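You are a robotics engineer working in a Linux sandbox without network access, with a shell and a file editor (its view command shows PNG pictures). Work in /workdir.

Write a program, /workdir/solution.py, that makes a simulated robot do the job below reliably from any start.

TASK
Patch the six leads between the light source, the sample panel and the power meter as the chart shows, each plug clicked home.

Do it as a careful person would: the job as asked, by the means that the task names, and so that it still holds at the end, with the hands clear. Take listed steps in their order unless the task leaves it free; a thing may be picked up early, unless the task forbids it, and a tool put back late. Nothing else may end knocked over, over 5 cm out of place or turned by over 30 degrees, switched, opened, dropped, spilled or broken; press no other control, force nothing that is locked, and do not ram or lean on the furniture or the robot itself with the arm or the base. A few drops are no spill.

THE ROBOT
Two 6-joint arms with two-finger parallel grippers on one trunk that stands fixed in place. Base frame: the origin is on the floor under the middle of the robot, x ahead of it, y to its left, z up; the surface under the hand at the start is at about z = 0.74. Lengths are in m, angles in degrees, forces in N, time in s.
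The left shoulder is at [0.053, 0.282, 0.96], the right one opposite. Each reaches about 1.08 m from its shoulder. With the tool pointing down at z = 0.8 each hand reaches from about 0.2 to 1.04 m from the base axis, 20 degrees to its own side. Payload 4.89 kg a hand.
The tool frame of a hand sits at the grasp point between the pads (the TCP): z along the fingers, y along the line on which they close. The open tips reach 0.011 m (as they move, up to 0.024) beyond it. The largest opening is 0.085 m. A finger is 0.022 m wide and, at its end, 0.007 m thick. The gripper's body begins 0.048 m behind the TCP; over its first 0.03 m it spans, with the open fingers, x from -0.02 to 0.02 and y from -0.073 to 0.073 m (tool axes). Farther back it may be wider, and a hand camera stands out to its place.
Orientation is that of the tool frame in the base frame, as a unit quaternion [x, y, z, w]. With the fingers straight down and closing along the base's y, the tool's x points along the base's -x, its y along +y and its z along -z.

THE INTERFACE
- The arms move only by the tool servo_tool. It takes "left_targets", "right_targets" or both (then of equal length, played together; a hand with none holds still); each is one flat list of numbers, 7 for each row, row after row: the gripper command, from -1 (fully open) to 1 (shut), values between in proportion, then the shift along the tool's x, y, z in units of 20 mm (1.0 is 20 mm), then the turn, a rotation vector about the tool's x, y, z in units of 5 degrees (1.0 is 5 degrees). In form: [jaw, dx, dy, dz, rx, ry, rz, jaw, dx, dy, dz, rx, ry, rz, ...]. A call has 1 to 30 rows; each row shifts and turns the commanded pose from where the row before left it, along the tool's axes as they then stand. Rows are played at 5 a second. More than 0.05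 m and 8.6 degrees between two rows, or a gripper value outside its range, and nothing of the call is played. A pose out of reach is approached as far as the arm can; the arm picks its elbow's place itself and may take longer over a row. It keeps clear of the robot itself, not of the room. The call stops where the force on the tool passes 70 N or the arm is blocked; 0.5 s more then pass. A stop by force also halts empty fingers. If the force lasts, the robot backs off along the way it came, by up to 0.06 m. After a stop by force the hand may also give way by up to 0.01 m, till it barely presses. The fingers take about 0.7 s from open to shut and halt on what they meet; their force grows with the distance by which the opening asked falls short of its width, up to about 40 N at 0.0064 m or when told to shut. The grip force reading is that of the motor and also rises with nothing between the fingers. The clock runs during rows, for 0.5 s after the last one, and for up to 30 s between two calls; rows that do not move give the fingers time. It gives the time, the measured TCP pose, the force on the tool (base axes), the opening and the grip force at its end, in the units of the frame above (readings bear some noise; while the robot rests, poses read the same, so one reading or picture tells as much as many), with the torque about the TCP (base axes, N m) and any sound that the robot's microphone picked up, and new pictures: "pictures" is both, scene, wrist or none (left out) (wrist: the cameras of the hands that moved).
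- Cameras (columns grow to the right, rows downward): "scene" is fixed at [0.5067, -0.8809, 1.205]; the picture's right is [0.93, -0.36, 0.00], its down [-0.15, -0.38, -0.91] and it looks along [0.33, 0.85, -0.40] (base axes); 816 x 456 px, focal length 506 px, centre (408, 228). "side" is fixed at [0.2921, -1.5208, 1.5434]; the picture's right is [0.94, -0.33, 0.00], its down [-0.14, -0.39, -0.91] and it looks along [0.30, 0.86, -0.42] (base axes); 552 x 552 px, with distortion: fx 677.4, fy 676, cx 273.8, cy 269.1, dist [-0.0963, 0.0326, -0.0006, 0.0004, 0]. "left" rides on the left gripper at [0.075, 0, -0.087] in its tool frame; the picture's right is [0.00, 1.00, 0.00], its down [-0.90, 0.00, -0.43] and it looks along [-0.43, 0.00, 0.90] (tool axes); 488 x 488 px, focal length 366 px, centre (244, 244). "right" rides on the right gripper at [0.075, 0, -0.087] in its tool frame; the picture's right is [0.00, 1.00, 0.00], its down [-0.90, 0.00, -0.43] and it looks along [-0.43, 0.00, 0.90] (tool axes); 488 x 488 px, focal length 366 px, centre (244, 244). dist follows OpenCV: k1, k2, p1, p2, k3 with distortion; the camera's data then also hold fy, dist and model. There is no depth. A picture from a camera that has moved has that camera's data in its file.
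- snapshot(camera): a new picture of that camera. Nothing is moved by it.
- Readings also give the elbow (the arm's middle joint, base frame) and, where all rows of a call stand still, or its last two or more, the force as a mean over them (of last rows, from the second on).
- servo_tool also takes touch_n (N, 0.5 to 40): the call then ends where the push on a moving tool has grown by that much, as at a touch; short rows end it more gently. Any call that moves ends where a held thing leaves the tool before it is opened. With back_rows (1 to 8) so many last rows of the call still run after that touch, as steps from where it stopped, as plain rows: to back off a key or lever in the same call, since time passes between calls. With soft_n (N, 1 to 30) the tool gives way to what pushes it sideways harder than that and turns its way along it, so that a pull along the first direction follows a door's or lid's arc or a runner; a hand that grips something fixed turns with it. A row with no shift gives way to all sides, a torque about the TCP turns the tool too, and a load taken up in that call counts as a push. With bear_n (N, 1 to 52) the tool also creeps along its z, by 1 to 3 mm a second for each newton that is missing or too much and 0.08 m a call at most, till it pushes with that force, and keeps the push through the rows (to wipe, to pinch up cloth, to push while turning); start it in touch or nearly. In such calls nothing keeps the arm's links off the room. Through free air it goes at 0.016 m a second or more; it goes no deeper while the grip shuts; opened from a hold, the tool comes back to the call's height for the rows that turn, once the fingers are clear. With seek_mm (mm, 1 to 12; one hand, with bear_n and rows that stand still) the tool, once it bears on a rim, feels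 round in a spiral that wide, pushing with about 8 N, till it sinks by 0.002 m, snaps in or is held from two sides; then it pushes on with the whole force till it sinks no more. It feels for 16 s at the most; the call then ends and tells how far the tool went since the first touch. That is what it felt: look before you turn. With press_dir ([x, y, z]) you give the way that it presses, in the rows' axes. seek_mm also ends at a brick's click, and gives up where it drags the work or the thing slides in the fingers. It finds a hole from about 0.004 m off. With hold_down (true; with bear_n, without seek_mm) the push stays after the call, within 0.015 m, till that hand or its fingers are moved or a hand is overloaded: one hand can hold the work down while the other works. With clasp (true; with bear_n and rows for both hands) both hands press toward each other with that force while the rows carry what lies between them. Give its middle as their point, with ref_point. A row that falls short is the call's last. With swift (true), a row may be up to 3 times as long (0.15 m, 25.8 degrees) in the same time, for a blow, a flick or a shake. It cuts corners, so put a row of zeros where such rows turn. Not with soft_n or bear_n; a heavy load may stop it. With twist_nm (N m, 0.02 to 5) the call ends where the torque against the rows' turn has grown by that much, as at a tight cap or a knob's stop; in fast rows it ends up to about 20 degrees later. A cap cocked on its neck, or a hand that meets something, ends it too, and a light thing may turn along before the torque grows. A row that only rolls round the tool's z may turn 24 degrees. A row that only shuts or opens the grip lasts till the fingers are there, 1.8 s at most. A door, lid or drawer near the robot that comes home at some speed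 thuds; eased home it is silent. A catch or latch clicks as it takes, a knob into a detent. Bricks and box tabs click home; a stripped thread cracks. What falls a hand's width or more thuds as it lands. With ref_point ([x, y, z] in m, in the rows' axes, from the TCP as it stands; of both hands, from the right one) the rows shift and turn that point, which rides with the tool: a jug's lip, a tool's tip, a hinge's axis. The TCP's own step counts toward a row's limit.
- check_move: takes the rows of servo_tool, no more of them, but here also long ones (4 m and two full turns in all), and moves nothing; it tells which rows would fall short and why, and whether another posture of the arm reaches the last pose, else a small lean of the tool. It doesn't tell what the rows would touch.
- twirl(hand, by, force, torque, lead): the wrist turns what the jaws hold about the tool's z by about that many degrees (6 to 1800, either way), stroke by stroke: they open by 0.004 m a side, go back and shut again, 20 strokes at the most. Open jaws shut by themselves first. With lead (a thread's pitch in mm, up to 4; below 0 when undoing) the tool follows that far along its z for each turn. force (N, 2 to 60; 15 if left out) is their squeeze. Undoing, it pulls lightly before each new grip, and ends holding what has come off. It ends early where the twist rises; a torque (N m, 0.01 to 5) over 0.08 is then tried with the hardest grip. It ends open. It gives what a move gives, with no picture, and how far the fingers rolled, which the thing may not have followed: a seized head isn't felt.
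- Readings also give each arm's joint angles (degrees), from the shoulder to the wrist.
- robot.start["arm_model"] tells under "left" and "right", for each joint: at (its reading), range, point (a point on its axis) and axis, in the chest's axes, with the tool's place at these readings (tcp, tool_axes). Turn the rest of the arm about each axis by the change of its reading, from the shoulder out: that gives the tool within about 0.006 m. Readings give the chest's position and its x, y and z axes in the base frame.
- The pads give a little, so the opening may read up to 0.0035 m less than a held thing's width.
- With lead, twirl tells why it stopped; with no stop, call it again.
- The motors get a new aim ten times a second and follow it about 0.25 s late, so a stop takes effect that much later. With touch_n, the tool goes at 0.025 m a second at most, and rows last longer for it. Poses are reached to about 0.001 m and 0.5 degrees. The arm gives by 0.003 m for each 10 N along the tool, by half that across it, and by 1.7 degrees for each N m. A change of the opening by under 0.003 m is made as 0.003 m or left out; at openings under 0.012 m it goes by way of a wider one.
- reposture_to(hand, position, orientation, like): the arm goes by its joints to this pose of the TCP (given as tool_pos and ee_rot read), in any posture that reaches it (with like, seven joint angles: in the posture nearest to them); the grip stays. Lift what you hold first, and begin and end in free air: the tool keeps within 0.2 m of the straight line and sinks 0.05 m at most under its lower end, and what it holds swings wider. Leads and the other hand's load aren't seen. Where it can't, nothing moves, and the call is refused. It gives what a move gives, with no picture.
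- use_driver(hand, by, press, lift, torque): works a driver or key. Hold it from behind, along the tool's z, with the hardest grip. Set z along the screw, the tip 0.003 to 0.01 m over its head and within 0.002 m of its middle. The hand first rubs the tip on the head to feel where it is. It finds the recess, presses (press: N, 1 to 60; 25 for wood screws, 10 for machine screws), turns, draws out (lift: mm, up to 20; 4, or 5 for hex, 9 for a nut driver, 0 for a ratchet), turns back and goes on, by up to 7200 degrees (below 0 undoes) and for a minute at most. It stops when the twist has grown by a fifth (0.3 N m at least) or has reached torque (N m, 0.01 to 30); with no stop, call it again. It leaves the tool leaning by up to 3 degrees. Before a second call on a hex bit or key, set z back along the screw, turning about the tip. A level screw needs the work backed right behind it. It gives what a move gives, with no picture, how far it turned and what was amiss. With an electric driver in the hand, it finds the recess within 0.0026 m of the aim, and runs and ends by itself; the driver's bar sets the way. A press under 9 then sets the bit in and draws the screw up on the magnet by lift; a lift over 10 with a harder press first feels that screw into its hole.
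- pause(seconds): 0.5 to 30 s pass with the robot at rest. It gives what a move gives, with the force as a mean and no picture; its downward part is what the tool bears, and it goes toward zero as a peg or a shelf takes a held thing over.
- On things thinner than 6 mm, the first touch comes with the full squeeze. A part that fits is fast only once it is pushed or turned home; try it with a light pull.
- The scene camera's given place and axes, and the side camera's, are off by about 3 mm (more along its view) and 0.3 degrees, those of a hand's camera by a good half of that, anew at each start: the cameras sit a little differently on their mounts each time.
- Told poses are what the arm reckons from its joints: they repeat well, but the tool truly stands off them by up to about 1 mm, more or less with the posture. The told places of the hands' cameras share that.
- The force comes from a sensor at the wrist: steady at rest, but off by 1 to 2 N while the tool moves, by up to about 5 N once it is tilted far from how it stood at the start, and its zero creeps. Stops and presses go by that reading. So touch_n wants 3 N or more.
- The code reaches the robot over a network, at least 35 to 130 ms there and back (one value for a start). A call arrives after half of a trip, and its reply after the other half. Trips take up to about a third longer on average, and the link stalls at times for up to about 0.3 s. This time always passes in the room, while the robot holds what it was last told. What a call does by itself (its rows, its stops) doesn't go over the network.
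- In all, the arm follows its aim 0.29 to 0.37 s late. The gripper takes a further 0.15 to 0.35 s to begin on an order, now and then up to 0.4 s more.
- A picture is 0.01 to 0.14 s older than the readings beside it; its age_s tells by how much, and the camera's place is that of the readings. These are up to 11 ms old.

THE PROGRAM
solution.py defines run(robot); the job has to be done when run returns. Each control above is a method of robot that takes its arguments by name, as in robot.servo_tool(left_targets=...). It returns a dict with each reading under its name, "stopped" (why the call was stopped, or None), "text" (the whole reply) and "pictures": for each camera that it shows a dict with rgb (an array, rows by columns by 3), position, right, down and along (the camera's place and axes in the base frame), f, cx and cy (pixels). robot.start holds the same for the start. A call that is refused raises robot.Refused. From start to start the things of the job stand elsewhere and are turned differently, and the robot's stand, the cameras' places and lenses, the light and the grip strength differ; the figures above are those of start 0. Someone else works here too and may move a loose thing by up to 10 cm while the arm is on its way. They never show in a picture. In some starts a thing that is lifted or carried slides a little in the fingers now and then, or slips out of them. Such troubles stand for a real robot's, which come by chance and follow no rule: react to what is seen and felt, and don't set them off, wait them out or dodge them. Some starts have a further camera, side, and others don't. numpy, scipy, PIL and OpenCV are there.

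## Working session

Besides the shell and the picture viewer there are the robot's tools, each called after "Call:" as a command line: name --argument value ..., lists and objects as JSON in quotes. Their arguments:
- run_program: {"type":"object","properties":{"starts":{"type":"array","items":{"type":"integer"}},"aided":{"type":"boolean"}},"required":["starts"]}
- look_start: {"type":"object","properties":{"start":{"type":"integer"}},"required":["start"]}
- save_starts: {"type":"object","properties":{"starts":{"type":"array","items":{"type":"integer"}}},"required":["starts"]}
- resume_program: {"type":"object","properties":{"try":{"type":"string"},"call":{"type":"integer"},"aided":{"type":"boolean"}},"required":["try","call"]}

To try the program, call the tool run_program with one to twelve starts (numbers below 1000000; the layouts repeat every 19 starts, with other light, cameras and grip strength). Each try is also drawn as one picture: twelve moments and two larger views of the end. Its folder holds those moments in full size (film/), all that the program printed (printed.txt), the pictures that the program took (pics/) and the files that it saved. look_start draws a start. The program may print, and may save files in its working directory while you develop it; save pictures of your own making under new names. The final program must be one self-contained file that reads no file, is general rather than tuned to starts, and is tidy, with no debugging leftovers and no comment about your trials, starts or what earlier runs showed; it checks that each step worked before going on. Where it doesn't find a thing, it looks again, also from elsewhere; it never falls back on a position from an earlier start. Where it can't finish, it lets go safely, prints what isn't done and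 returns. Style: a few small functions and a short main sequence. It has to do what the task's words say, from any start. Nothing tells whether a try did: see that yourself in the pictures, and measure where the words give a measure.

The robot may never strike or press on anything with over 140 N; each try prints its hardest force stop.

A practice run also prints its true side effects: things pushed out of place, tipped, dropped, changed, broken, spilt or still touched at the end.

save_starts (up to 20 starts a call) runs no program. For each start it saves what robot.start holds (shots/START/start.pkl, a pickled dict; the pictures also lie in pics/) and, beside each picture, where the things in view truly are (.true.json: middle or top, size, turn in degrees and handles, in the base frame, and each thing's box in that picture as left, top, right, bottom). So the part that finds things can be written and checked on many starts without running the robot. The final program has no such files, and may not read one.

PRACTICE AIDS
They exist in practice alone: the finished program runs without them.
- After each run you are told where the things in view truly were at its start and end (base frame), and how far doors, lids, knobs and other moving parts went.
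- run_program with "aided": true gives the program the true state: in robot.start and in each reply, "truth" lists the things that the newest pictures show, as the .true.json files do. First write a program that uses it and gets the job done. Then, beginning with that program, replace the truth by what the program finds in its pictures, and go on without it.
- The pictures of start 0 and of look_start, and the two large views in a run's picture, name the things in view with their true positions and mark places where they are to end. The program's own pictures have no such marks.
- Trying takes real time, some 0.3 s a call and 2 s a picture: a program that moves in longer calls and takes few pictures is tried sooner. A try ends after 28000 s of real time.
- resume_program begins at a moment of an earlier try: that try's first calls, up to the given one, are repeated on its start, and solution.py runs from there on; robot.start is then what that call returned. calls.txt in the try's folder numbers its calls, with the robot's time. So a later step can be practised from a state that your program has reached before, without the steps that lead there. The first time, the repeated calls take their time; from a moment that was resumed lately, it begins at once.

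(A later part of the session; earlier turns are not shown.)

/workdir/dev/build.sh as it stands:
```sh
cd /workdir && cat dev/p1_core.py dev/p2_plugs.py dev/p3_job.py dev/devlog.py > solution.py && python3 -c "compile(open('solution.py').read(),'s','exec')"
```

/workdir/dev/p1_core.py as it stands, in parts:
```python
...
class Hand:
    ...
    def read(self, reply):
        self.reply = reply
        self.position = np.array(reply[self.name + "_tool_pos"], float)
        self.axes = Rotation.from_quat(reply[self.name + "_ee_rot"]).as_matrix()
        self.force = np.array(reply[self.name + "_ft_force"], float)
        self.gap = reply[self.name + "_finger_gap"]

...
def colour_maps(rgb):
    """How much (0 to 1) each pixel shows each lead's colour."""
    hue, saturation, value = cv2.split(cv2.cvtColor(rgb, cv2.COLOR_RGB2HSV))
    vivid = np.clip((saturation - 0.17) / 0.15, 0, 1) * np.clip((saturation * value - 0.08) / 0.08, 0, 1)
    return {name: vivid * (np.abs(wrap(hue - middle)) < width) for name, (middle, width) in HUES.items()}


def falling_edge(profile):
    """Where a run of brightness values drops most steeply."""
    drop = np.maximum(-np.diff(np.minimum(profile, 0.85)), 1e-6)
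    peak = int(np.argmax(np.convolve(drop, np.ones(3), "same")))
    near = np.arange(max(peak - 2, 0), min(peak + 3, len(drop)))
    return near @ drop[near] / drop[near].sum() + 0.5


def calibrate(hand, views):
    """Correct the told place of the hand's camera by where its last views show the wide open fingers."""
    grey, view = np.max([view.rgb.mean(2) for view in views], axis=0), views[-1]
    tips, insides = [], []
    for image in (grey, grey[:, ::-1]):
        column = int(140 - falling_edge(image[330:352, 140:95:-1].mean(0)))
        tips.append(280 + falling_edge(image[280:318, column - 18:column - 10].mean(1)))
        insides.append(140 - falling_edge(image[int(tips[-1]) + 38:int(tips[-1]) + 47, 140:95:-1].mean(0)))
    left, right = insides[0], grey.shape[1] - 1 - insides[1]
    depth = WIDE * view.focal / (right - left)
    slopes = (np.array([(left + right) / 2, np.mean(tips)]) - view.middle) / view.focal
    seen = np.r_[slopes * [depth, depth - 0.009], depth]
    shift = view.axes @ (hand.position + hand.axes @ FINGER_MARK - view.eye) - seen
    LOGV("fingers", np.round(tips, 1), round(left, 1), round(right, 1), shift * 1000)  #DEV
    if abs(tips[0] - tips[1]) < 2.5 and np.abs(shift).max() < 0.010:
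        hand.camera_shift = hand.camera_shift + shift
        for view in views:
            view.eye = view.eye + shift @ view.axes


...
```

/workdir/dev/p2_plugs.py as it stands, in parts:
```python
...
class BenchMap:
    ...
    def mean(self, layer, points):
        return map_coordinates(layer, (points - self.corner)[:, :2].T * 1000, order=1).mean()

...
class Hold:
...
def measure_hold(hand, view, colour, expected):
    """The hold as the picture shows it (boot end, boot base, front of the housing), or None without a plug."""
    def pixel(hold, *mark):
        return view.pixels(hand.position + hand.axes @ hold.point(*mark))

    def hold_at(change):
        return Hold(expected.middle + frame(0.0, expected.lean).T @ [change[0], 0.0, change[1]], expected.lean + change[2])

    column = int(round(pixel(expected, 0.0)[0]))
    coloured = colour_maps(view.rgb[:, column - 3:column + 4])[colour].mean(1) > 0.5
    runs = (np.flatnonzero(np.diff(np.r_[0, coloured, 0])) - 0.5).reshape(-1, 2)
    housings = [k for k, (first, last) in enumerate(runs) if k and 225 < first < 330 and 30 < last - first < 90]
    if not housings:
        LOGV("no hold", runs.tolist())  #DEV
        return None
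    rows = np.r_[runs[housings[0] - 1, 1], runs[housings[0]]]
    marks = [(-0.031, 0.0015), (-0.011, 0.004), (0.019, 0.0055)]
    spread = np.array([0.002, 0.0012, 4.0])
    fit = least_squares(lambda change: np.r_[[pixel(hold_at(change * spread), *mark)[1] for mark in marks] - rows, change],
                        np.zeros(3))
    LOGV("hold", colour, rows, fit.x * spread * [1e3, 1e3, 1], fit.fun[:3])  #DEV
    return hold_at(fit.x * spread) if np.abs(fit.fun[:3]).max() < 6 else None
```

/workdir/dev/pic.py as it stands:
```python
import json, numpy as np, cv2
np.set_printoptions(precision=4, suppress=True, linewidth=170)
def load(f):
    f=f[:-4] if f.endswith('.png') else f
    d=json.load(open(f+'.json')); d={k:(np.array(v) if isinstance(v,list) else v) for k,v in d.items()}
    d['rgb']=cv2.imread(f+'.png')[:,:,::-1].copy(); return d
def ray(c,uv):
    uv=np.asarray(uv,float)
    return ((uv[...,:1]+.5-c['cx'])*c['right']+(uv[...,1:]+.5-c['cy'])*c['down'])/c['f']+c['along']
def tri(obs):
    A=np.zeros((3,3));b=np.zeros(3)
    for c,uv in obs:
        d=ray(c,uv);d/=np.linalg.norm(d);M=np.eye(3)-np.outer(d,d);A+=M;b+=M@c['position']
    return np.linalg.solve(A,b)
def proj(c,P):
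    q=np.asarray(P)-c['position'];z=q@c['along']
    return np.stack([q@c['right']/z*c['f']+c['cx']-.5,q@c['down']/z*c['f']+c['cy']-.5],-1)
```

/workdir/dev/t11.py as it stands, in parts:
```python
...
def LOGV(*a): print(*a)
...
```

View /workdir/dev/a.png

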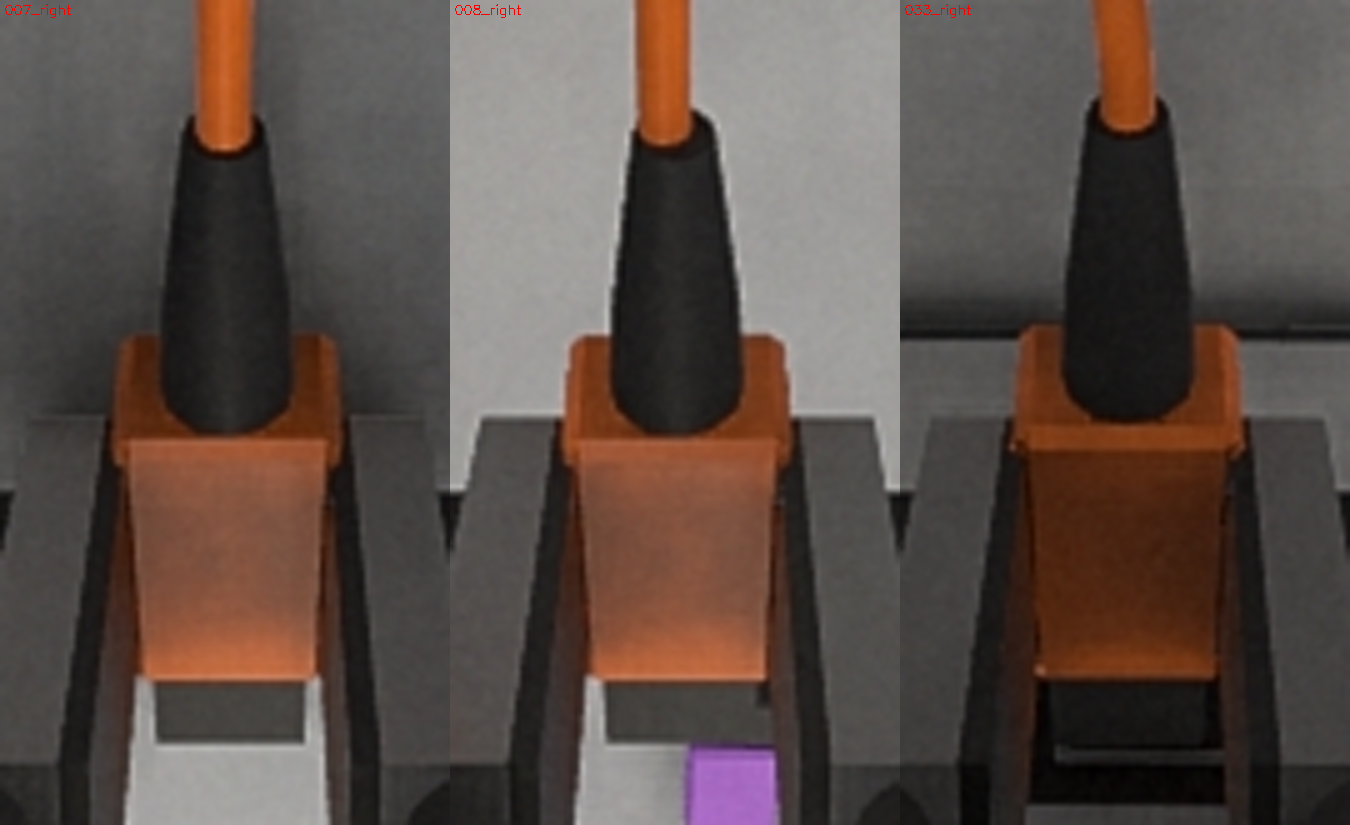

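```bash
cd /workdir && python3 - <<'EOF'
s=open('dev/p1_core.py').read()
s=s.replace("drop = np.maximum(-np.diff(np.minimum(profile, 0.85)), 1e-6)","drop = np.maximum(-np.diff(profile), 1e-6)")
s=s.replace("grey, view = np.max([view.rgb.mean(2) for view in views], axis=0), views[-1]","grey, view = np.max([view.rgb.mean(2) for view in views], axis=0).clip(0, 0.85), views[-1]")
open('dev/p1_core.py','w').write(s)
s=open('dev/p2_plugs.py').read()
a=s.index("    column = int(round(pixel(expected, 0.0)[0]))"); b=s.index("    marks = [")
s=s[:a]+'''    column = int(round(pixel(expected, 0.0)[0]))
    strip = view.rgb[:, column - 2:column + 3].mean(1, keepdims=True)
    coloured, light = colour_maps(strip)[colour][:, 0] > 0.5, (2 * strip.max(2) - strip.min(2))[:, 0]
    runs = np.flatnonzero(np.diff(np.r_[0, coloured | (light > 0.75), 0])).reshape(-1, 2)
    housings = [k for k, (first, last) in enumerate(runs)
                if k and 235 < first < 340 and 35 < last - first < 95 and coloured[first:last].mean() > 0.25]
    if not housings:
        LOGV("no hold", runs.tolist())  #DEV
        return None
    rows = [row - 5 + falling_edge(sign * light[max(row - 5, 0):row + 5])
            for row, sign in zip((runs[housings[0] - 1, 1], *runs[housings[0]]), (1, -1, 1))]
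    rows = np.array(rows)
'''+s[b:]
open('dev/p2_plugs.py','w').write(s)
EOF
sh dev/build.sh; python3 dev/t11.py | head -12
```

```text
fingers [301.2 301.1] 111.2 368.8 [ 2.6119 -0.0224  3.1832]
hold orange [224.6203 281.8347 330.7499] [-5.7343 -1.397  10.0003] [ 1.983  -3.3593  1.9776]
Hold(middle=array([0.0056, 0.    , 0.0225]), lean=np.float64(20.00027867490496)) -0.005682440927189166 [-0.0235  0.      0.0331]
fingers [301.2 301.1] 111.2 368.8 [ 2.6119 -0.0224  3.1832]
hold orange [223.2254 281.8505 330.7516] [-5.9752 -1.2545  9.569 ] [ 2.3418 -3.9084  2.1466]
Hold(middle=array([0.0058, 0.    , 0.0223]), lean=np.float64(19.56898222271939)) -0.005949479895624179 [-0.0234  0.      0.0327]
fingers [301.2 301.1] 111.2 368.8 [ 2.6119 -0.0224  3.1832]
hold orange [219.591  279.3782 330.4819] [-6.5374 -1.3468  8.254 ] [ 2.3464 -3.7858  2.0548]
Hold(middle=array([0.0064, 0.    , 0.0223]), lean=np.float64(18.254017818048666)) -0.006506063472884305 [-0.023  0.     0.032]
fingers [301.2 301.1] 111.2 368.8 [ 2.6119 -0.0224  3.1832]
hold orange [220.7197 279.3015 330.2321] [-6.3963 -1.4994  8.7605] [ 2.0518 -3.3489  1.9408]
Hold(middle=array([0.0063, 0.    , 0.0225]), lean=np.float64(18.760497272664175)) -0.006337014139945899 [-0.0231  0.      0.0325]
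```

Call:
run_program --starts '[0,1,3,4]'

```text
start 0: the program ran to its end; ended at 522 s after 220 calls; force stops 0; side effects: none; picture: runs/010_start0/film.png
truly, at the start (base frame, m): yellow test lead middle [0.669, 0.237, 0.742]; yellow test plug middle [0.682, 0.036, 0.745], turned -172.0 degrees; yellow test plug middle [0.705, 0.105, 0.745], turned -172.0 degrees; orange test lead middle [0.804, -0.302, 0.743]; orange test plug middle [0.814, -0.108, 0.745], turned -8.0 degrees; orange test plug middle [0.837, -0.177, 0.745], turned -8.0 degrees; purple test lead middle [0.878, 0.256, 0.742]; purple test plug middle [0.831, 0.064, 0.745], turned 170.0 degrees; purple test plug middle [0.874, 0.123, 0.745], turned 170.0 degrees; green test lead middle [0.789, -0.448, 0.742]; green test plug middle [0.751, -0.252, 0.745], turned 7.0 degrees; green test plug middle [0.791, -0.313, 0.745], turned 7.0 degrees; red test lead middle [0.76, 0.072, 0.742]; red test plug middle [0.69, -0.115, 0.745], turned 164.0 degrees; red test plug middle [0.739, -0.061, 0.745], turned 164.0 degrees; blue test lead middle [0.672, -0.422, 0.742]
truly, at the end (base frame, m): yellow test lead middle [0.776, 0.105, 0.775]; yellow test plug middle [0.886, 0.205, 0.786], turned -90.0 degrees; yellow test plug middle [0.885, -0.078, 0.786], turned -91.0 degrees; orange test lead middle [0.815, -0.02, 0.761]; orange test plug middle [0.886, 0.161, 0.786], turned -90.0 degrees; orange test plug middle [0.885, 0.009, 0.786], turned -89.0 degrees; purple test lead middle [0.755, 0.015, 0.753]; purple test plug middle [0.885, -0.166, 0.786], turned -90.0 degrees; purple test plug middle [0.885, 0.118, 0.786], turned -91.0 degrees; green test lead middle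 [0.8, -0.156, 0.767]; green test plug middle [0.885, -0.034, 0.786], turned -90.0 degrees; green test plug middle [0.885, -0.362, 0.786], turned -91.0 degrees; red test lead middle [0.756, -0.218, 0.756]; red test plug middle [0.885, -0.406, 0.787], turned -90.0 degrees; red test plug middle [0.885, -0.122, 0.786], turned -91.0 degrees; blue test lead middle [0.744, -0.328, 0.755]
All six leads are patched.

start 1: the program ran to its end; ended at 677 s after 287 calls; force stops 8, the hardest at 122 N; side effects: none; picture: runs/010_start1/film.png
truly, at the start (base frame, m): yellow test lead middle [0.677, 0.296, 0.742]; yellow test plug middle [0.627, 0.096, 0.745], turned 172.0 degrees; yellow test plug middle [0.672, 0.165, 0.745], turned 173.0 degrees; orange test lead middle [0.705, -0.241, 0.744]; orange test plug middle [0.781, -0.069, 0.745], turned -28.0 degrees; orange test plug middle [0.779, -0.141, 0.745], turned -28.0 degrees; purple test lead middle [0.796, 0.255, 0.742]; purple test plug middle [0.782, 0.058, 0.745], turned 180.0 degrees; purple test plug middle [0.814, 0.123, 0.745], turned 180.0 degrees; green test lead middle [0.729, -0.324, 0.742]; green test plug middle [0.672, -0.133, 0.745], turned 12.0 degrees; green test plug middle [0.717, -0.19, 0.745], turned 12.0 degrees; red test lead middle [0.69, 0.232, 0.743]; red test plug middle [0.702, 0.039, 0.745], turned -171.0 degrees; red test plug middle [0.726, 0.095, 0.745], turned -172.0 degrees; blue test lead middle [0.69, -0.427, 0.742]
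truly, at the end (base frame, m): yellow test lead middle [0.744, 0.077, 0.743]; yellow test plug middle [0.608, 0.053, 0.745], turned 63.0 degrees; yellow test plug middle [0.662, 0.016, 0.746], turned 67.0 degrees; orange test lead middle [0.76, 0.042, 0.764]; orange test plug middle [0.835, 0.211, 0.786], turned -89.0 degrees; orange test plug middle [0.779, 0.105, 0.747], turned 61.0 degrees; purple test lead middle [0.713, 0.035, 0.752]; purple test plug middle [0.835, -0.116, 0.786], turned -89.0 degrees; purple test plug middle [0.836, 0.167, 0.786], turned -90.0 degrees; green test lead middle [0.754, -0.05, 0.751]; green test plug middle [0.679, -0.127, 0.745], turned 6.0 degrees; green test plug middle [0.835, 0.015, 0.786], turned -89.0 degrees; red test lead middle [0.759, -0.132, 0.756]; red test plug middle [0.835, -0.356, 0.786], turned -90.0 degrees; red test plug middle [0.835, -0.072, 0.786], turned -91.0 degrees; blue test lead middle [0.712, -0.383, 0.748]
Not patched: A, 1 IN, 2 IN, 3 OUT, Y

start 3: the program ran to its end; ended at 504 s after 208 calls; force stops 0; side effects: none; picture: runs/010_start3/film.png
truly, at the start (base frame, m): yellow test lead middle [0.565, 0.093, 0.662]; yellow test plug middle [0.627, -0.044, 0.745], turned -159.0 degrees; yellow test plug middle [0.627, 0.031, 0.746], turned -137.0 degrees; orange test lead middle [0.763, -0.52, 0.742]; orange test plug middle [0.794, -0.325, 0.745], turned -13.0 degrees; orange test plug middle [0.81, -0.396, 0.745], turned -13.0 degrees; purple test lead middle [0.769, 0.085, 0.742]; purple test plug middle [0.772, -0.112, 0.745], turned -165.0 degrees; purple test plug middle [0.786, -0.041, 0.745], turned -165.0 degrees; green test lead middle [0.699, -0.424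, 0.742]; green test plug middle [0.712, -0.225, 0.745], turned -19.0 degrees; green test plug middle [0.721, -0.297, 0.745], turned -19.0 degrees; red test lead middle [0.724, 0.116, 0.742]; red test plug middle [0.703, -0.082, 0.745], turned 178.0 degrees; red test plug middle [0.737, -0.019, 0.745], turned 178.0 degrees; blue test lead middle [0.607, -0.465, 0.741]
truly, at the end (base frame, m): yellow test lead middle [0.687, 0.023, 0.756]; yellow test plug middle [0.836, -0.128, 0.786], turned -90.0 degrees; yellow test plug middle [0.835, 0.156, 0.787], turned -90.0 degrees; orange test lead middle [0.764, -0.224, 0.769]; orange test plug middle [0.835, -0.041, 0.786], turned -89.0 degrees; orange test plug middle [0.742, -0.237, 0.751], turned 78.0 degrees; purple test lead middle [0.744, -0.063, 0.757]; purple test plug middle [0.835, -0.216, 0.786], turned -91.0 degrees; purple test plug middle [0.835, 0.067, 0.786], turned -89.0 degrees; green test lead middle [0.786, -0.262, 0.76]; green test plug middle [0.835, -0.412, 0.786], turned -91.0 degrees; green test plug middle [0.835, -0.085, 0.786], turned -89.0 degrees; red test lead middle [0.774, -0.224, 0.769]; red test plug middle [0.835, -0.456, 0.786], turned -91.0 degrees; red test plug middle [0.835, -0.172, 0.786], turned -91.0 degrees; blue test lead middle [0.685, -0.326, 0.755]
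Stopped: no further plug can be found, reached and pushed home
Not patched: B

start 4: the program ran to its end; ended at 699 s after 281 calls; force stops 0; side effects: none; picture: runs/010_start4/film.png
truly, at the start (base frame, m): yellow test lead middle [0.688, 0.266, 0.742]; yellow test plug middle [0.67, 0.065, 0.745], turned 179.0 degrees; yellow test plug middle [0.703, 0.129, 0.745], turned 179.0 degrees; orange test lead middle [0.834, -0.287, 0.745]; orange test plug middle [0.85, -0.094, 0.745], turned -7.0 degrees; orange test plug middle [0.874, -0.162, 0.745], turned -7.0 degrees; purple test lead middle [0.84, 0.154, 0.742]; purple test plug middle [0.793, -0.028, 0.745], turned 155.0 degrees; purple test plug middle [0.85, 0.017, 0.745], turned 155.0 degrees; green test lead middle [0.86, -0.446, 0.742]; green test plug middle [0.83, -0.249, 0.745], turned 5.0 degrees; green test plug middle [0.867, -0.311, 0.745], turned 5.0 degrees; red test lead middle [0.746, 0.258, 0.742]; red test plug middle [0.744, 0.059, 0.745], turned -177.0 degrees; red test plug middle [0.772, 0.126, 0.745], turned -177.0 degrees; blue test lead middle [0.628, -0.36, 0.702]
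truly, at the end (base frame, m): yellow test lead middle [0.8, 0.114, 0.765]; yellow test plug middle [0.886, 0.205, 0.786], turned -90.0 degrees; yellow test plug middle [0.885, -0.078, 0.786], turned -91.0 degrees; orange test lead middle [0.791, 0.021, 0.756]; orange test plug middle [0.885, 0.161, 0.786], turned -90.0 degrees; orange test plug middle [0.885, 0.01, 0.786], turned -90.0 degrees; purple test lead middle [0.753, -0.026, 0.756]; purple test plug middle [0.885, -0.166, 0.786], turned -91.0 degrees; purple test plug middle [0.885, 0.117, 0.786], turned -89.0 degrees; green test lead middle [0.749, -0.213, 0.754]; green test plug middle [0.885, -0.035, 0.786], turned -89.0 degrees; green test plug middle [0.885, -0.362, 0.786], turned -91.0 degrees; red test lead middle [0.792, -0.215, 0.764]; red test plug middle [0.885, -0.122, 0.786], turned -90.0 degrees; red test plug middle [0.885, -0.406, 0.787], turned -90.0 degrees; blue test lead middle [0.726, -0.271, 0.752]
All six leads are patched.
```

```bash
cd /workdir && ls runs/010_start1 && grep -v "^  #" runs/010_start0/log.txt | cut -c1-220 | grep -v "^survey" | head -130
```

```text
calls.txt
film
film.png
log.txt
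pics
printed.txt
solution.py
fingers [296.9 297.2] 125.5 369.3 [-2.8308  0.7917 -2.8756]
fingers [301.1 301.3] 111.1 369.0 [ 2.806  -0.0712  3.4091]
A -0.1 {'left': array([0.9057, 0.2056, 0.7861])}
 B -0.1 {'left': array([0.9056, 0.1616, 0.7861])}
 C -0.1 {'left': array([0.9056, 0.1176, 0.7861])}
 1 IN 0.0 {'left': array([0.9052, 0.0095, 0.7861]), 'right': array([0.9044, 0.0091, 0.7866])}
 1 OUT 0.0 {'left': array([ 0.905 , -0.0342,  0.7862]), 'right': array([ 0.904 , -0.0348,  0.7864])}
 2 IN 0.0 {'left': array([ 0.9049, -0.0782,  0.7861]), 'right': array([ 0.9041, -0.0788,  0.7863])}
 2 OUT 0.0 {'left': array([ 0.9053, -0.1223,  0.7859]), 'right': array([ 0.9047, -0.1227,  0.7859])}
 3 IN 0.0 {'left': array([ 0.9051, -0.1663,  0.7858]), 'right': array([ 0.9049, -0.1667,  0.7856])}
 3 OUT 0.0 {'left': array([ 0.9048, -0.2103,  0.7859]), 'right': array([ 0.9049, -0.2107,  0.7856])}
 X -0.3 {'right': array([ 0.9054, -0.3185,  0.7851])}
 Y -0.3 {'right': array([ 0.9051, -0.3625,  0.7851])}
 Z -0.3 {'right': array([ 0.9049, -0.4065,  0.7851])}

JOB purple C left
drag
JOB purple C left
drag
JOB purple C left
drag
JOB purple C left
drag
JOB green Y right
close (0.7875,-0.3117,97.1,1.60,0.00)
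touch -0.3506378034403568
hold green [222.7322 283.5547 340.9372] [-2.6238  0.2137  2.4419] [ 2.1506 -3.2811  1.2245]
pushed Y True [10.389  -0.129  -2.6708]
JOB orange 1 IN right
drag
JOB purple C left
drag
JOB purple C left
drag
JOB purple C left
close (0.8155,0.1214,-103.2,1.36,0.00)
touch 2.8352035819785293
hold purple [225.3311 283.1849 338.5183] [-2.8443 -0.03    2.2342] [ 2.1065 -3.1709  1.2267]
pushed C True [10.8593  0.2247 -1.8897]
JOB orange 1 IN right
close (0.8271,-0.1752,82.0,1.50,0.00)
touch -0.25990622720584167
hold orange [221.4922 283.2359 341.2739] [-2.6966  0.3544  1.992 ] [ 2.3368 -3.5173  1.2496]
pushed 1 IN True [11.4383  0.3927 -0.9238]
JOB orange B right
close (0.8117,-0.1066,78.2,1.43,0.00)
touch 1.965072594020345
relay
JOB red 2 OUT right
close (0.7393,-0.0664,-106.6,1.59,0.00)
touch -0.23183794964531934
hold red [214.8754 277.4336 336.4441] [-4.5585 -0.2455  1.9847] [ 2.3344 -3.3951  1.3354]
pushed 2 OUT True [11.5841 -0.0189 -1.2104]
JOB orange B right
close (0.8006,-0.0548,89.6,1.22,0.16)
comb 0.02
close (0.8006,-0.0555,90.0,1.26,0.15)
touch -0.12843268044182565
relay
JOB orange B left
close (0.7654,-0.0570,91.6,1.61,0.00)
touch 0.30048718525743645
hold orange [215.5722 275.3301 331.6579] [-5.6171 -0.7247  1.5426] [ 2.4304 -3.442   1.4511]
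pushed B False [ 9.4124  0.3301 -1.7819]
JOB purple 3 IN left
close (0.7958,0.0528,-97.7,1.40,0.00)
touch 2.6421207705423777
relay
JOB purple 3 IN right
close (0.7657,-0.0034,-98.1,1.61,0.00)
touch -0.45810361675457933
hold purple [211.4058 275.1422 336.5572] [-5.3941 -0.2558 -0.0343] [ 2.4838 -3.393   1.2202]
pushed 3 IN True [10.9115 -0.033  -0.7224]
JOB green 1 OUT right
close (0.7445,-0.2463,59.3,1.58,0.00)
touch -0.05192728580993844
hold green [224.4118 285.68   343.1282] [-2.8672  0.1982  2.2726] [ 2.2425 -3.4     1.265 ]
pushed 1 OUT True [11.6486 -0.1847 -0.7395]
JOB blue X right
close (0.7061,-0.2880,82.1,1.60,0.00)
touch -0.139575070282838
hold blue [225.6757 286.338  343.5993] [-2.4627  0.2393  2.3063] [ 2.0955 -3.2094  1.1932]
pushed X True [10.3329  0.0393 -0.8059]
JOB blue 3 OUT right
close (0.6828,-0.2193,82.4,1.60,0.00)
touch -0.24156556649412853
hold blue [226.8776 286.6665 343.7341] [-2.0824  0.2532  2.5824] [ 1.9522 -3.0214  1.1307]
pushed 3 OUT True [11.0522  0.2368 -1.6204]
JOB yellow 2 IN right
close (0.6917,0.0894,-80.8,1.46,0.00)
touch 2.2571431425970623
hold yellow [213.6531 276.6093 336.8982] [-5.7532 -0.5896  0.8874] [ 2.3309 -3.2342  1.2973]
pushed 2 IN True [11.2644 -0.0997 -1.9525]
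JOB red Z right
close (0.6880,-0.1206,-90.8,1.60,0.00)
touch -0.26616611393970313
hold red [217.662  279.6199 338.6657] [-4.398  -0.2524  1.9592] [ 2.2675 -3.2871  1.2925]
pushed Z True [11.3384 -0.2695 -2.0143]
JOB yellow A left
close (0.6770,0.0291,-52.3,1.56,0.00)
touch 0.3490890847229755
hold yellow [224.4964 282.4107 337.5543] [-2.3331  0.1576  2.1827] [ 2.1087 -3.2136  1.2001]
pushed A True [10.9601  0.4749 -0.6939]
```

View /workdir/runs/010_start0/film.png

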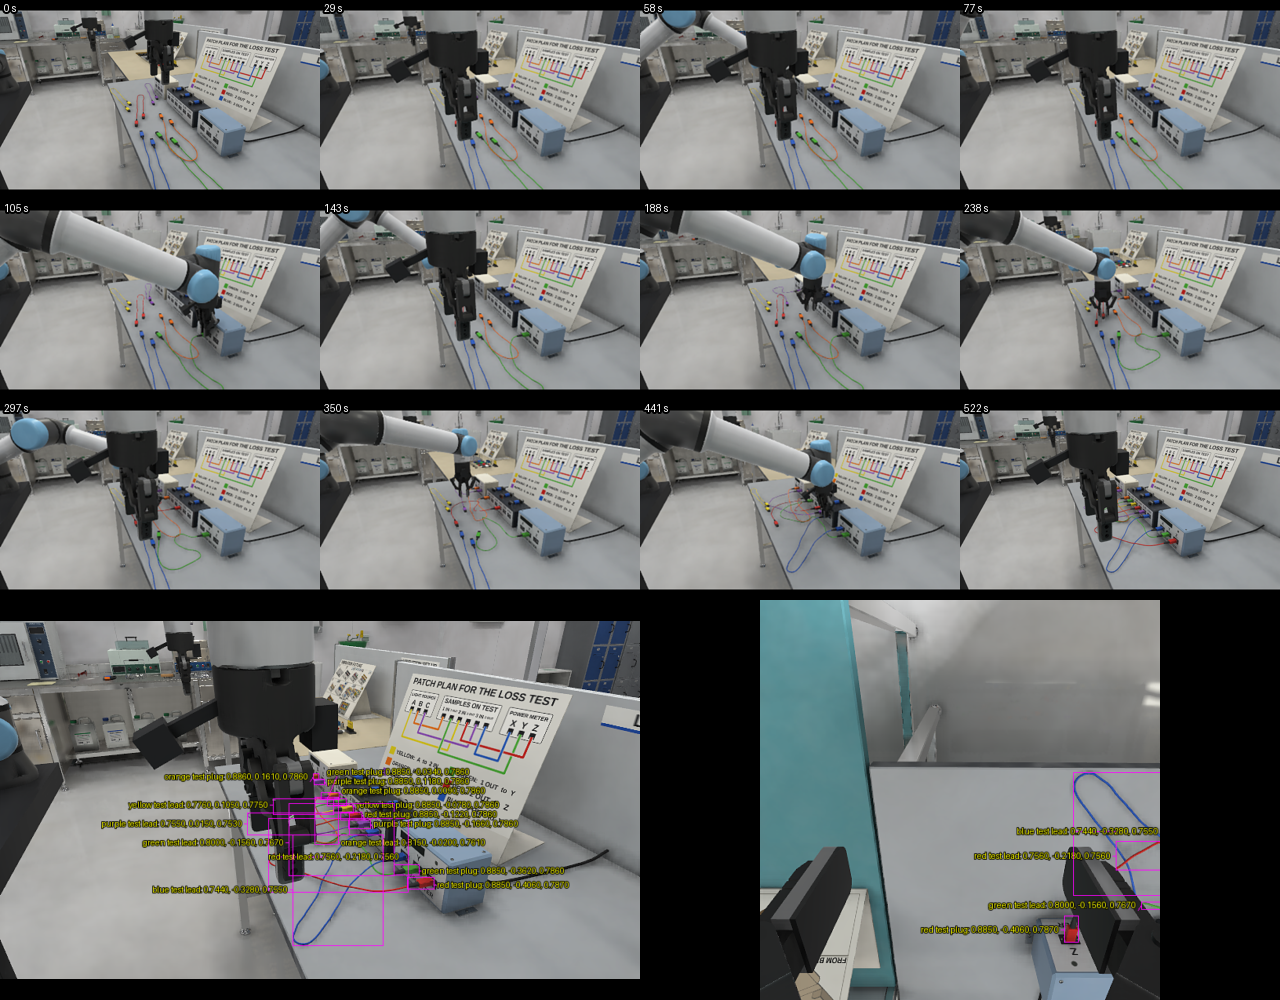

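```bash
cd /workdir && cat > dev/lg.sh <<'EOF'
# usage: lg.sh rundir from to
awk -v a=$2 -v b=$3 '/^  #/{n=substr($1,2)+0} n>=a&&n<=b' runs/$1/log.txt | sed -e 's/stopped in row \([0-9]*\) ([a-z]* hand)/STOP\1/' -e 's/  */ /g' | cut -c1-${4:-230}
EOF
sh dev/lg.sh 010_start0 8 24; echo; grep -v "^  #" runs/010_start1/log.txt | grep -v "^survey\|^hold" | tail -n +16 | cut -c1-100 | paste -sd' ' | sed 's/JOB/\nJOB/g'
```

```text
 #8 t=17.8 r n=5 p=[ 0.7605 -0.1199 0.9294] a=[ 0. 35.2 -0.3] f=[-1.5 0.9 1.4] g=85.1 PIC 
fingers [301.1 301.3] 111.1 369.0 [ 2.806 -0.0712 3.4091]
A -0.1 {'left': array([0.9057, 0.2056, 0.7861])}
 B -0.1 {'left': array([0.9056, 0.1616, 0.7861])}
 C -0.1 {'left': array([0.9056, 0.1176, 0.7861])}
 1 IN 0.0 {'left': array([0.9052, 0.0095, 0.7861]), 'right': array([0.9044, 0.0091, 0.7866])}
 1 OUT 0.0 {'left': array([ 0.905 , -0.0342, 0.7862]), 'right': array([ 0.904 , -0.0348, 0.7864])}
 2 IN 0.0 {'left': array([ 0.9049, -0.0782, 0.7861]), 'right': array([ 0.9041, -0.0788, 0.7863])}
 2 OUT 0.0 {'left': array([ 0.9053, -0.1223, 0.7859]), 'right': array([ 0.9047, -0.1227, 0.7859])}
 3 IN 0.0 {'left': array([ 0.9051, -0.1663, 0.7858]), 'right': array([ 0.9049, -0.1667, 0.7856])}
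 3 OUT 0.0 {'left': array([ 0.9048, -0.2103, 0.7859]), 'right': array([ 0.9049, -0.2107, 0.7856])}
 X -0.3 {'right': array([ 0.9054, -0.3185, 0.7851])}
 Y -0.3 {'right': array([ 0.9051, -0.3625, 0.7851])}
 Z -0.3 {'right': array([ 0.9049, -0.4065, 0.7851])}

 #9 t=19.5 r n=5 p=[ 0.7752 -0.0706 1.0002] a=[-0.3 64.8 0. ] f=[-2.6 3. 1. ] g=85.1 PIC 
 #10 t=22.1 r n=9 p=[ 0.7146 -0.1007 1.1096] a=[ 0.1 0.2 -0. ] f=[-0.7 0. -0.4] g=85.1 PIC 
survey r(0.690,-0.114,-106,1.6,0.00) r(0.739,-0.060,-106,1.6,0.00) o(0.836,-0.175,81,1.5,0.00) o(0.814,-0.106,81,1.5,0.00) y(0.682,0.038,-82,1.6,0.00) y(0.705,0.107,-83,1.6,0.00) g(0.751,-0.250,97,1.6,0.00) g(0.790,-0.311,97,1.6,0
JOB purple C left
 #11 t=29.0 r n=12 p=[ 0.5812 -0.579 1.0298] a=[ 0.1 -0.3 0.1] f=[-0.1 0.6 -0.2] g=85.1 
drag
 #12 t=32.1 l n=12 p=[0.879 0.1233 0.7878] a=[ 0.3 19.9 0.5] f=[ 1.8 -1.2 -0.2] g=6.4 
 #13 t=33.5 l n=1 p=[0.8786 0.1229 0.7775] a=[-0.2 19.7 0. ] f=[ 1.1 -0.7 0.6] g=6.4 {'touch_n': 3} STOP1: TOUCH 
 #14 t=36.2 l n=10 p=[0.8137 0.1222 0.7764] a=[ 0.3 20.3 -0.1] f=[ 1.8 -0.4 -0.3] g=6.4 
 #15 t=37.2 l n=2 p=[0.8134 0.1224 0.8557] a=[ 0.3 20.2 -0.1] f=[ 1.9 -0.2 -0.6] g=6.4 
 #16 t=39.5 l n=8 p=[ 0.7126 -0.0407 1.1106] a=[-0.1 0.1 -7.6] f=[ 0. -0.5 -0.1] g=85.1 PIC 
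survey r(0.687,-0.117,-106,1.6,0.00) r(0.736,-0.063,-106,1.6,0.00) o(0.811,-0.109,82,1.5,0.00) o(0.833,-0.178,82,1.5,0.00) y(0.679,0.034,-83,1.6,0.00) y(0.702,0.103,-83,1.6,0.00) g(0.748,-0.254,97,1.6,0.00) g(0.788,-0.315,97,1.6,0
JOB purple C left
drag
 #17 t=45.1 l n=9 p=[0.8639 0.1164 0.7888] a=[-0.1 19.9 0. ] f=[ 1.8 -0.5 -0.6] g=7.1 
 #18 t=46.5 l n=1 p=[0.8633 0.1164 0.7773] a=[-0.1 20. 0. ] f=[ 1.6 -0.5 -0.2] g=0.5 {'touch_n': 3} STOP1: TOUCH 
 #19 t=48.8 l n=8 p=[0.8133 0.1162 0.7767] a=[-0.1 20.1 0. ] f=[ 1.7 -0.7 -0.6] g=6.4 
 #20 t=49.9 l n=2 p=[0.8138 0.1161 0.8568] a=[-0.1 20. 0. ] f=[ 1.9 -0.3 -0.6] g=6.4 
 #21 t=52.3 l n=8 p=[ 0.715 -0.041 1.1094] a=[ 0.2 0.1 -7.5] f=[ 0.4 -0.1 0. ] g=85.1 PIC 
survey r(0.690,-0.116,-106,1.6,0.00) r(0.739,-0.062,-106,1.6,0.00) o(0.814,-0.108,82,1.5,0.00) o(0.836,-0.177,82,1.5,0.00) y(0.682,0.035,-83,1.6,0.00) y(0.705,0.104,-82,1.6,0.00) g(0.751,-0.253,97,1.6,0.00) g(0.790,-0.314,97,1.6,0
JOB purple C left
drag
 #22 t=57.6 l n=9 p=[0.8633 0.1176 0.7893] a=[ 0.1 19.9 -0.2] f=[ 1.7 -0.7 0.1] g=6.0 
 #23 t=59.1 l n=1 p=[0.863 0.1176 0.7773] a=[ 0.1 19.9 -0.2] f=[ 1.2 -0.4 0.9] g=6.0 {'touch_n': 3} STOP1: TOUCH 
 #24 t=61.3 l n=8 p=[0.8121 0.118 0.7768] a=[-0.1 20. 0.1] f=[ 2.1 -0.4 -0.1] g=6.0 


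JOB purple C left drag 
JOB purple C left drag 
JOB purple C left drag 
JOB purple C left drag 
JOB purple C left close (0.7808,0.1218,-93.9,1.42,0.00) touch 0.6534785692168255 pushed C True [12.0119 -0.5682 -0.3055] 
JOB orange B left drag 
JOB orange B left close (0.7694,-0.0666,65.6,1.59,0.00) touch 0.4286860804403325 pushed B True [12.7675 -0.1744  0.2132] 
JOB red 2 OUT left close (0.7286,0.0936,-81.6,1.55,0.00) touch 0.030188864194258258 pushed 2 OUT True [12.3819 -0.1149  0.5927] 
JOB green Y right close (0.7159,-0.1786,100.6,1.45,0.04) comb 0.02 close (0.7158,-0.1784,100.5,1.47,0.00) touch 0.5581310117728222 
JOB purple 3 IN right close (0.7755,0.0572,-74.5,1.60,0.00) touch 0.5601164289650296 pushed 3 IN False [ 8.2463 -0.029  -1.7   ] 
JOB green 1 OUT right close (0.7525,-0.3024,-0.8,1.40,0.00) touch 0.7521661101251853 pushed 1 OUT True [10.9516  0.167   0.1469] 
JOB orange 1 IN right drag 
JOB orange 1 IN right drag 
JOB orange 1 IN right drag 
JOB orange 1 IN right close (0.7502,-0.0924,94.7,1.45,0.00) touch 0.7608652542948624 pushed 1 IN False [11.6622 -1.1831 -4.8367] no hold [[9, 127], [129, 278], [336, 343], [351, 365], [375, 423]] 
JOB orange 1 IN right drag 
JOB orange 1 IN right drag 
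JOB orange 1 IN right drag 
JOB orange 1 IN right drag 
JOB orange 1 IN right drag 
JOB orange 1 IN right drag 
JOB orange 1 IN right drag 
JOB orange 1 IN right drag 
JOB orange 1 IN right drag 
JOB orange 1 IN right drag 
JOB orange 1 IN right drag 
JOB orange 1 IN right drag 
JOB orange 1 IN right drag 
JOB orange 1 IN right close (0.7796,0.0955,86.9,1.33,0.00) touch 3.161705673907833 pick failed comb 0.044 
JOB red Z right close (0.6919,0.0214,-81.3,1.55,0.00) touch 2.9400576484246432 pushed Z True [10.3068 -0.0285  0.0131] 
JOB orange 1 IN right drag 
JOB orange 1 IN right drag 
JOB orange 1 IN right drag 
JOB orange 1 IN right drag 
JOB orange 1 IN right drag 
JOB blue X right close (0.6746,-0.2852,103.2,1.60,0.00) touch 0.5546710077928285 pushed X False [10.6561  0.1627 -1.9019] 
JOB orange 1 IN right close (0.7761,0.1030,77.2,1.44,0.00) touch 0.6438672251112276 pick failed comb -0.02 
JOB orange 1 IN right drag 
JOB orange 1 IN right drag 
JOB orange 1 IN right drag
```

```bash
cd /workdir && grep -n "70 N\|force passed\|blocked\|short\|passes" runs/010_start1/log.txt | cut -c1-330 | head -12; echo; grep -v "^  #" runs/010_start3/log.txt | grep -v "^survey\|^hold" | tail -n +16 | cut -c1-100 | paste -sd' ' | sed 's/JOB/\nJOB/g'; echo;  grep -v "^  #" runs/010_start4/log.txt | grep -v "^survey\|^hold" | tail -n +16 | cut -c1-100 | paste -sd' ' | sed 's/JOB/\nJOB/g'
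```

```text
239:  #147 t=355.9 r n=1 p=[0.8368 0.0716 0.7946] a=[-0.3 19.8 -0.4] f=[-1.4  0.3 -1.3] g=6.0 {'touch_n': 3}  stops so far: 4, the hardest at 122 N | stopped in row 1 (right hand): the force on the tool passed its limit at 70 N (the readings are from after the stop); the commanded pose is now the measured one 
278:  #171 t=413.8 r n=9 p=[0.8363 0.0741 0.8011] a=[-0.3 19.9 -0.4] f=[-2.8 -0.1  1.4] g=6.4   stops so far: 8, the hardest at 122 N | stopped in row 9 (right hand): the force on the tool passed its limit at 70 N (the readings are from after the stop); the commanded pose is now the measured one 


JOB purple C right drag 
JOB purple C right close (0.7748,-0.0425,-78.1,1.60,0.00) touch 2.3561837876442393 pushed C False [ 7.6728  0.0647 -1.588 ] 
JOB purple 3 IN right close (0.7719,-0.1138,-77.6,1.61,0.00) touch -0.24362324565130322 pushed 3 IN True [10.8079 -0.067  -0.3976] 
JOB orange 1 IN right drag 
JOB red 2 OUT right close (0.7354,-0.0201,-92.3,1.54,0.00) touch 2.314573887193472 pushed 2 OUT False [ 8.2118 -0.4215 -1.267 ] 
JOB orange 1 IN right drag 
JOB orange 1 IN right drag 
JOB orange 1 IN right drag 
JOB orange 1 IN right drag 
JOB orange 1 IN right drag 
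JOB green 1 OUT right close (0.7224,-0.2933,70.6,1.61,0.00) touch -0.12681036672312906 pushed 1 OUT True [10.5145 -0.1811 -1.508 ] 
JOB orange 1 IN right drag 
JOB orange 1 IN right close (0.7786,-0.3209,78.6,1.44,0.00) touch 2.1632159874404033 pushed 1 IN False [ 8.5568  0.016  -2.6656] 
JOB orange B right drag 
JOB orange B right close (0.7783,-0.3845,95.6,1.55,0.00) touch -0.19098073993406572 relay 
JOB green Y right close (0.7098,-0.2199,55.4,1.41,0.00) touch 1.0252993606374439 pushed Y True [12.5883 -0.2264 -2.3631] 
JOB red Z right close (0.7006,-0.0870,-65.6,1.58,0.00) touch 2.2250102689516105 pushed Z True [11.3753 -0.2002 -1.1295] 
JOB orange B right close (0.7449,-0.2981,127.4,1.12,0.00) touch 2.467511242908893 relay 
JOB blue X right close (0.6687,-0.3383,65.6,1.39,0.00) touch 1.643045684669997 pushed X True [10.1499 -0.279  -1.6171] 
JOB blue 3 OUT right close (0.6598,-0.2673,34.9,1.61,0.00) touch -0.017760176695524876 pushed 3 OUT False [ 9.1298  0.2812 -1.9646] 
JOB yellow 2 IN right close (0.6267,-0.0466,-68.7,1.59,0.00) touch -0.1565896866814187 pushed 2 IN False [ 8.9465 -0.0152 -2.5617] 
JOB orange B right drag 
JOB yellow A left close (0.6357,0.0345,7.9,1.56,0.00) touch -0.3226484355235426 pushed A True [11.7254  0.4257 -0.5613]


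JOB green Y right drag 
JOB green Y right drag 
JOB green Y right drag 
JOB green Y right drag 
JOB green Y right drag 
JOB green Y right drag 
JOB purple C left drag 
JOB purple C left drag 
JOB green Y right drag 
JOB green Y right close (0.8270,-0.3071,96.4,1.44,0.00) touch 1.9482523270115681 pushed Y True [11.5632  0.2661 -1.031 ] 
JOB purple C left drag 
JOB purple C left close (0.8079,0.0148,-117.2,1.53,0.00) touch 0.25017952980188607 pushed C True [12.5459 -0.1279 -0.5539] 
JOB green 1 OUT right close (0.8182,-0.2409,88.0,1.50,0.00) touch 2.143176495550292 pushed 1 OUT True [10.4554  0.6314 -1.9744] 
JOB orange 1 IN right drag 
JOB orange 1 IN right drag 
JOB orange 1 IN right drag 
JOB orange 1 IN right drag 
JOB orange 1 IN right drag 
JOB orange 1 IN right drag 
JOB orange 1 IN right drag 
JOB orange 1 IN right drag 
JOB orange 1 IN right drag 
JOB orange 1 IN right drag 
JOB orange 1 IN right drag 
JOB orange 1 IN right close (0.8323,-0.1593,90.2,1.47,0.00) touch 1.9517508422565166 pushed 1 IN True [10.9181  0.5116 -1.8581] 
JOB orange B left close (0.8238,-0.0869,38.1,1.37,0.00) touch 0.2571512523323882 pushed B False [11.0209 -0.0282 -2.1759] 
JOB purple 3 IN right close (0.7761,-0.0295,-103.2,1.59,0.00) touch -0.18333468344000625 pushed 3 IN True [10.3037  0.7596 -1.0051] 
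JOB blue 3 OUT right close (0.7080,-0.1921,51.7,1.55,0.00) touch -0.3679788090797942 pushed 3 OUT True [11.1738  0.4275 -1.0019] 
JOB blue X right close (0.7019,-0.2656,43.4,1.41,0.00) touch -0.36130907172149396 pushed X False [ 9.8568  0.359  -2.486 ] 
JOB yellow 2 IN right close (0.7001,0.1267,-92.4,1.44,0.00) touch -0.34714648629952105 pushed 2 IN True [ 9.7427  0.7663 -1.0066] 
JOB red 2 OUT left close (0.7735,0.1245,-86.3,1.52,0.00) touch 0.1422910167186986 relay 
JOB red 2 OUT right close (0.7416,0.0558,-86.3,1.59,0.00) touch -0.44798966654291394 pushed 2 OUT True [ 9.6762  0.4643 -2.0086] 
JOB red Z right close (0.6871,0.0735,154.3,1.34,0.00) touch 6.773878292679503 pick failed comb -0.044 
JOB yellow A left close (0.6397,0.0573,-78.3,1.55,0.00) touch 0.04431783532399258 pushed A False [ 7.9256 -0.2324 -0.3965] 
JOB red Z right close (0.6863,0.0733,153.4,1.46,0.00) touch -0.1560224916246078 pushed Z False [10.1461  0.2704 -2.8362]
```

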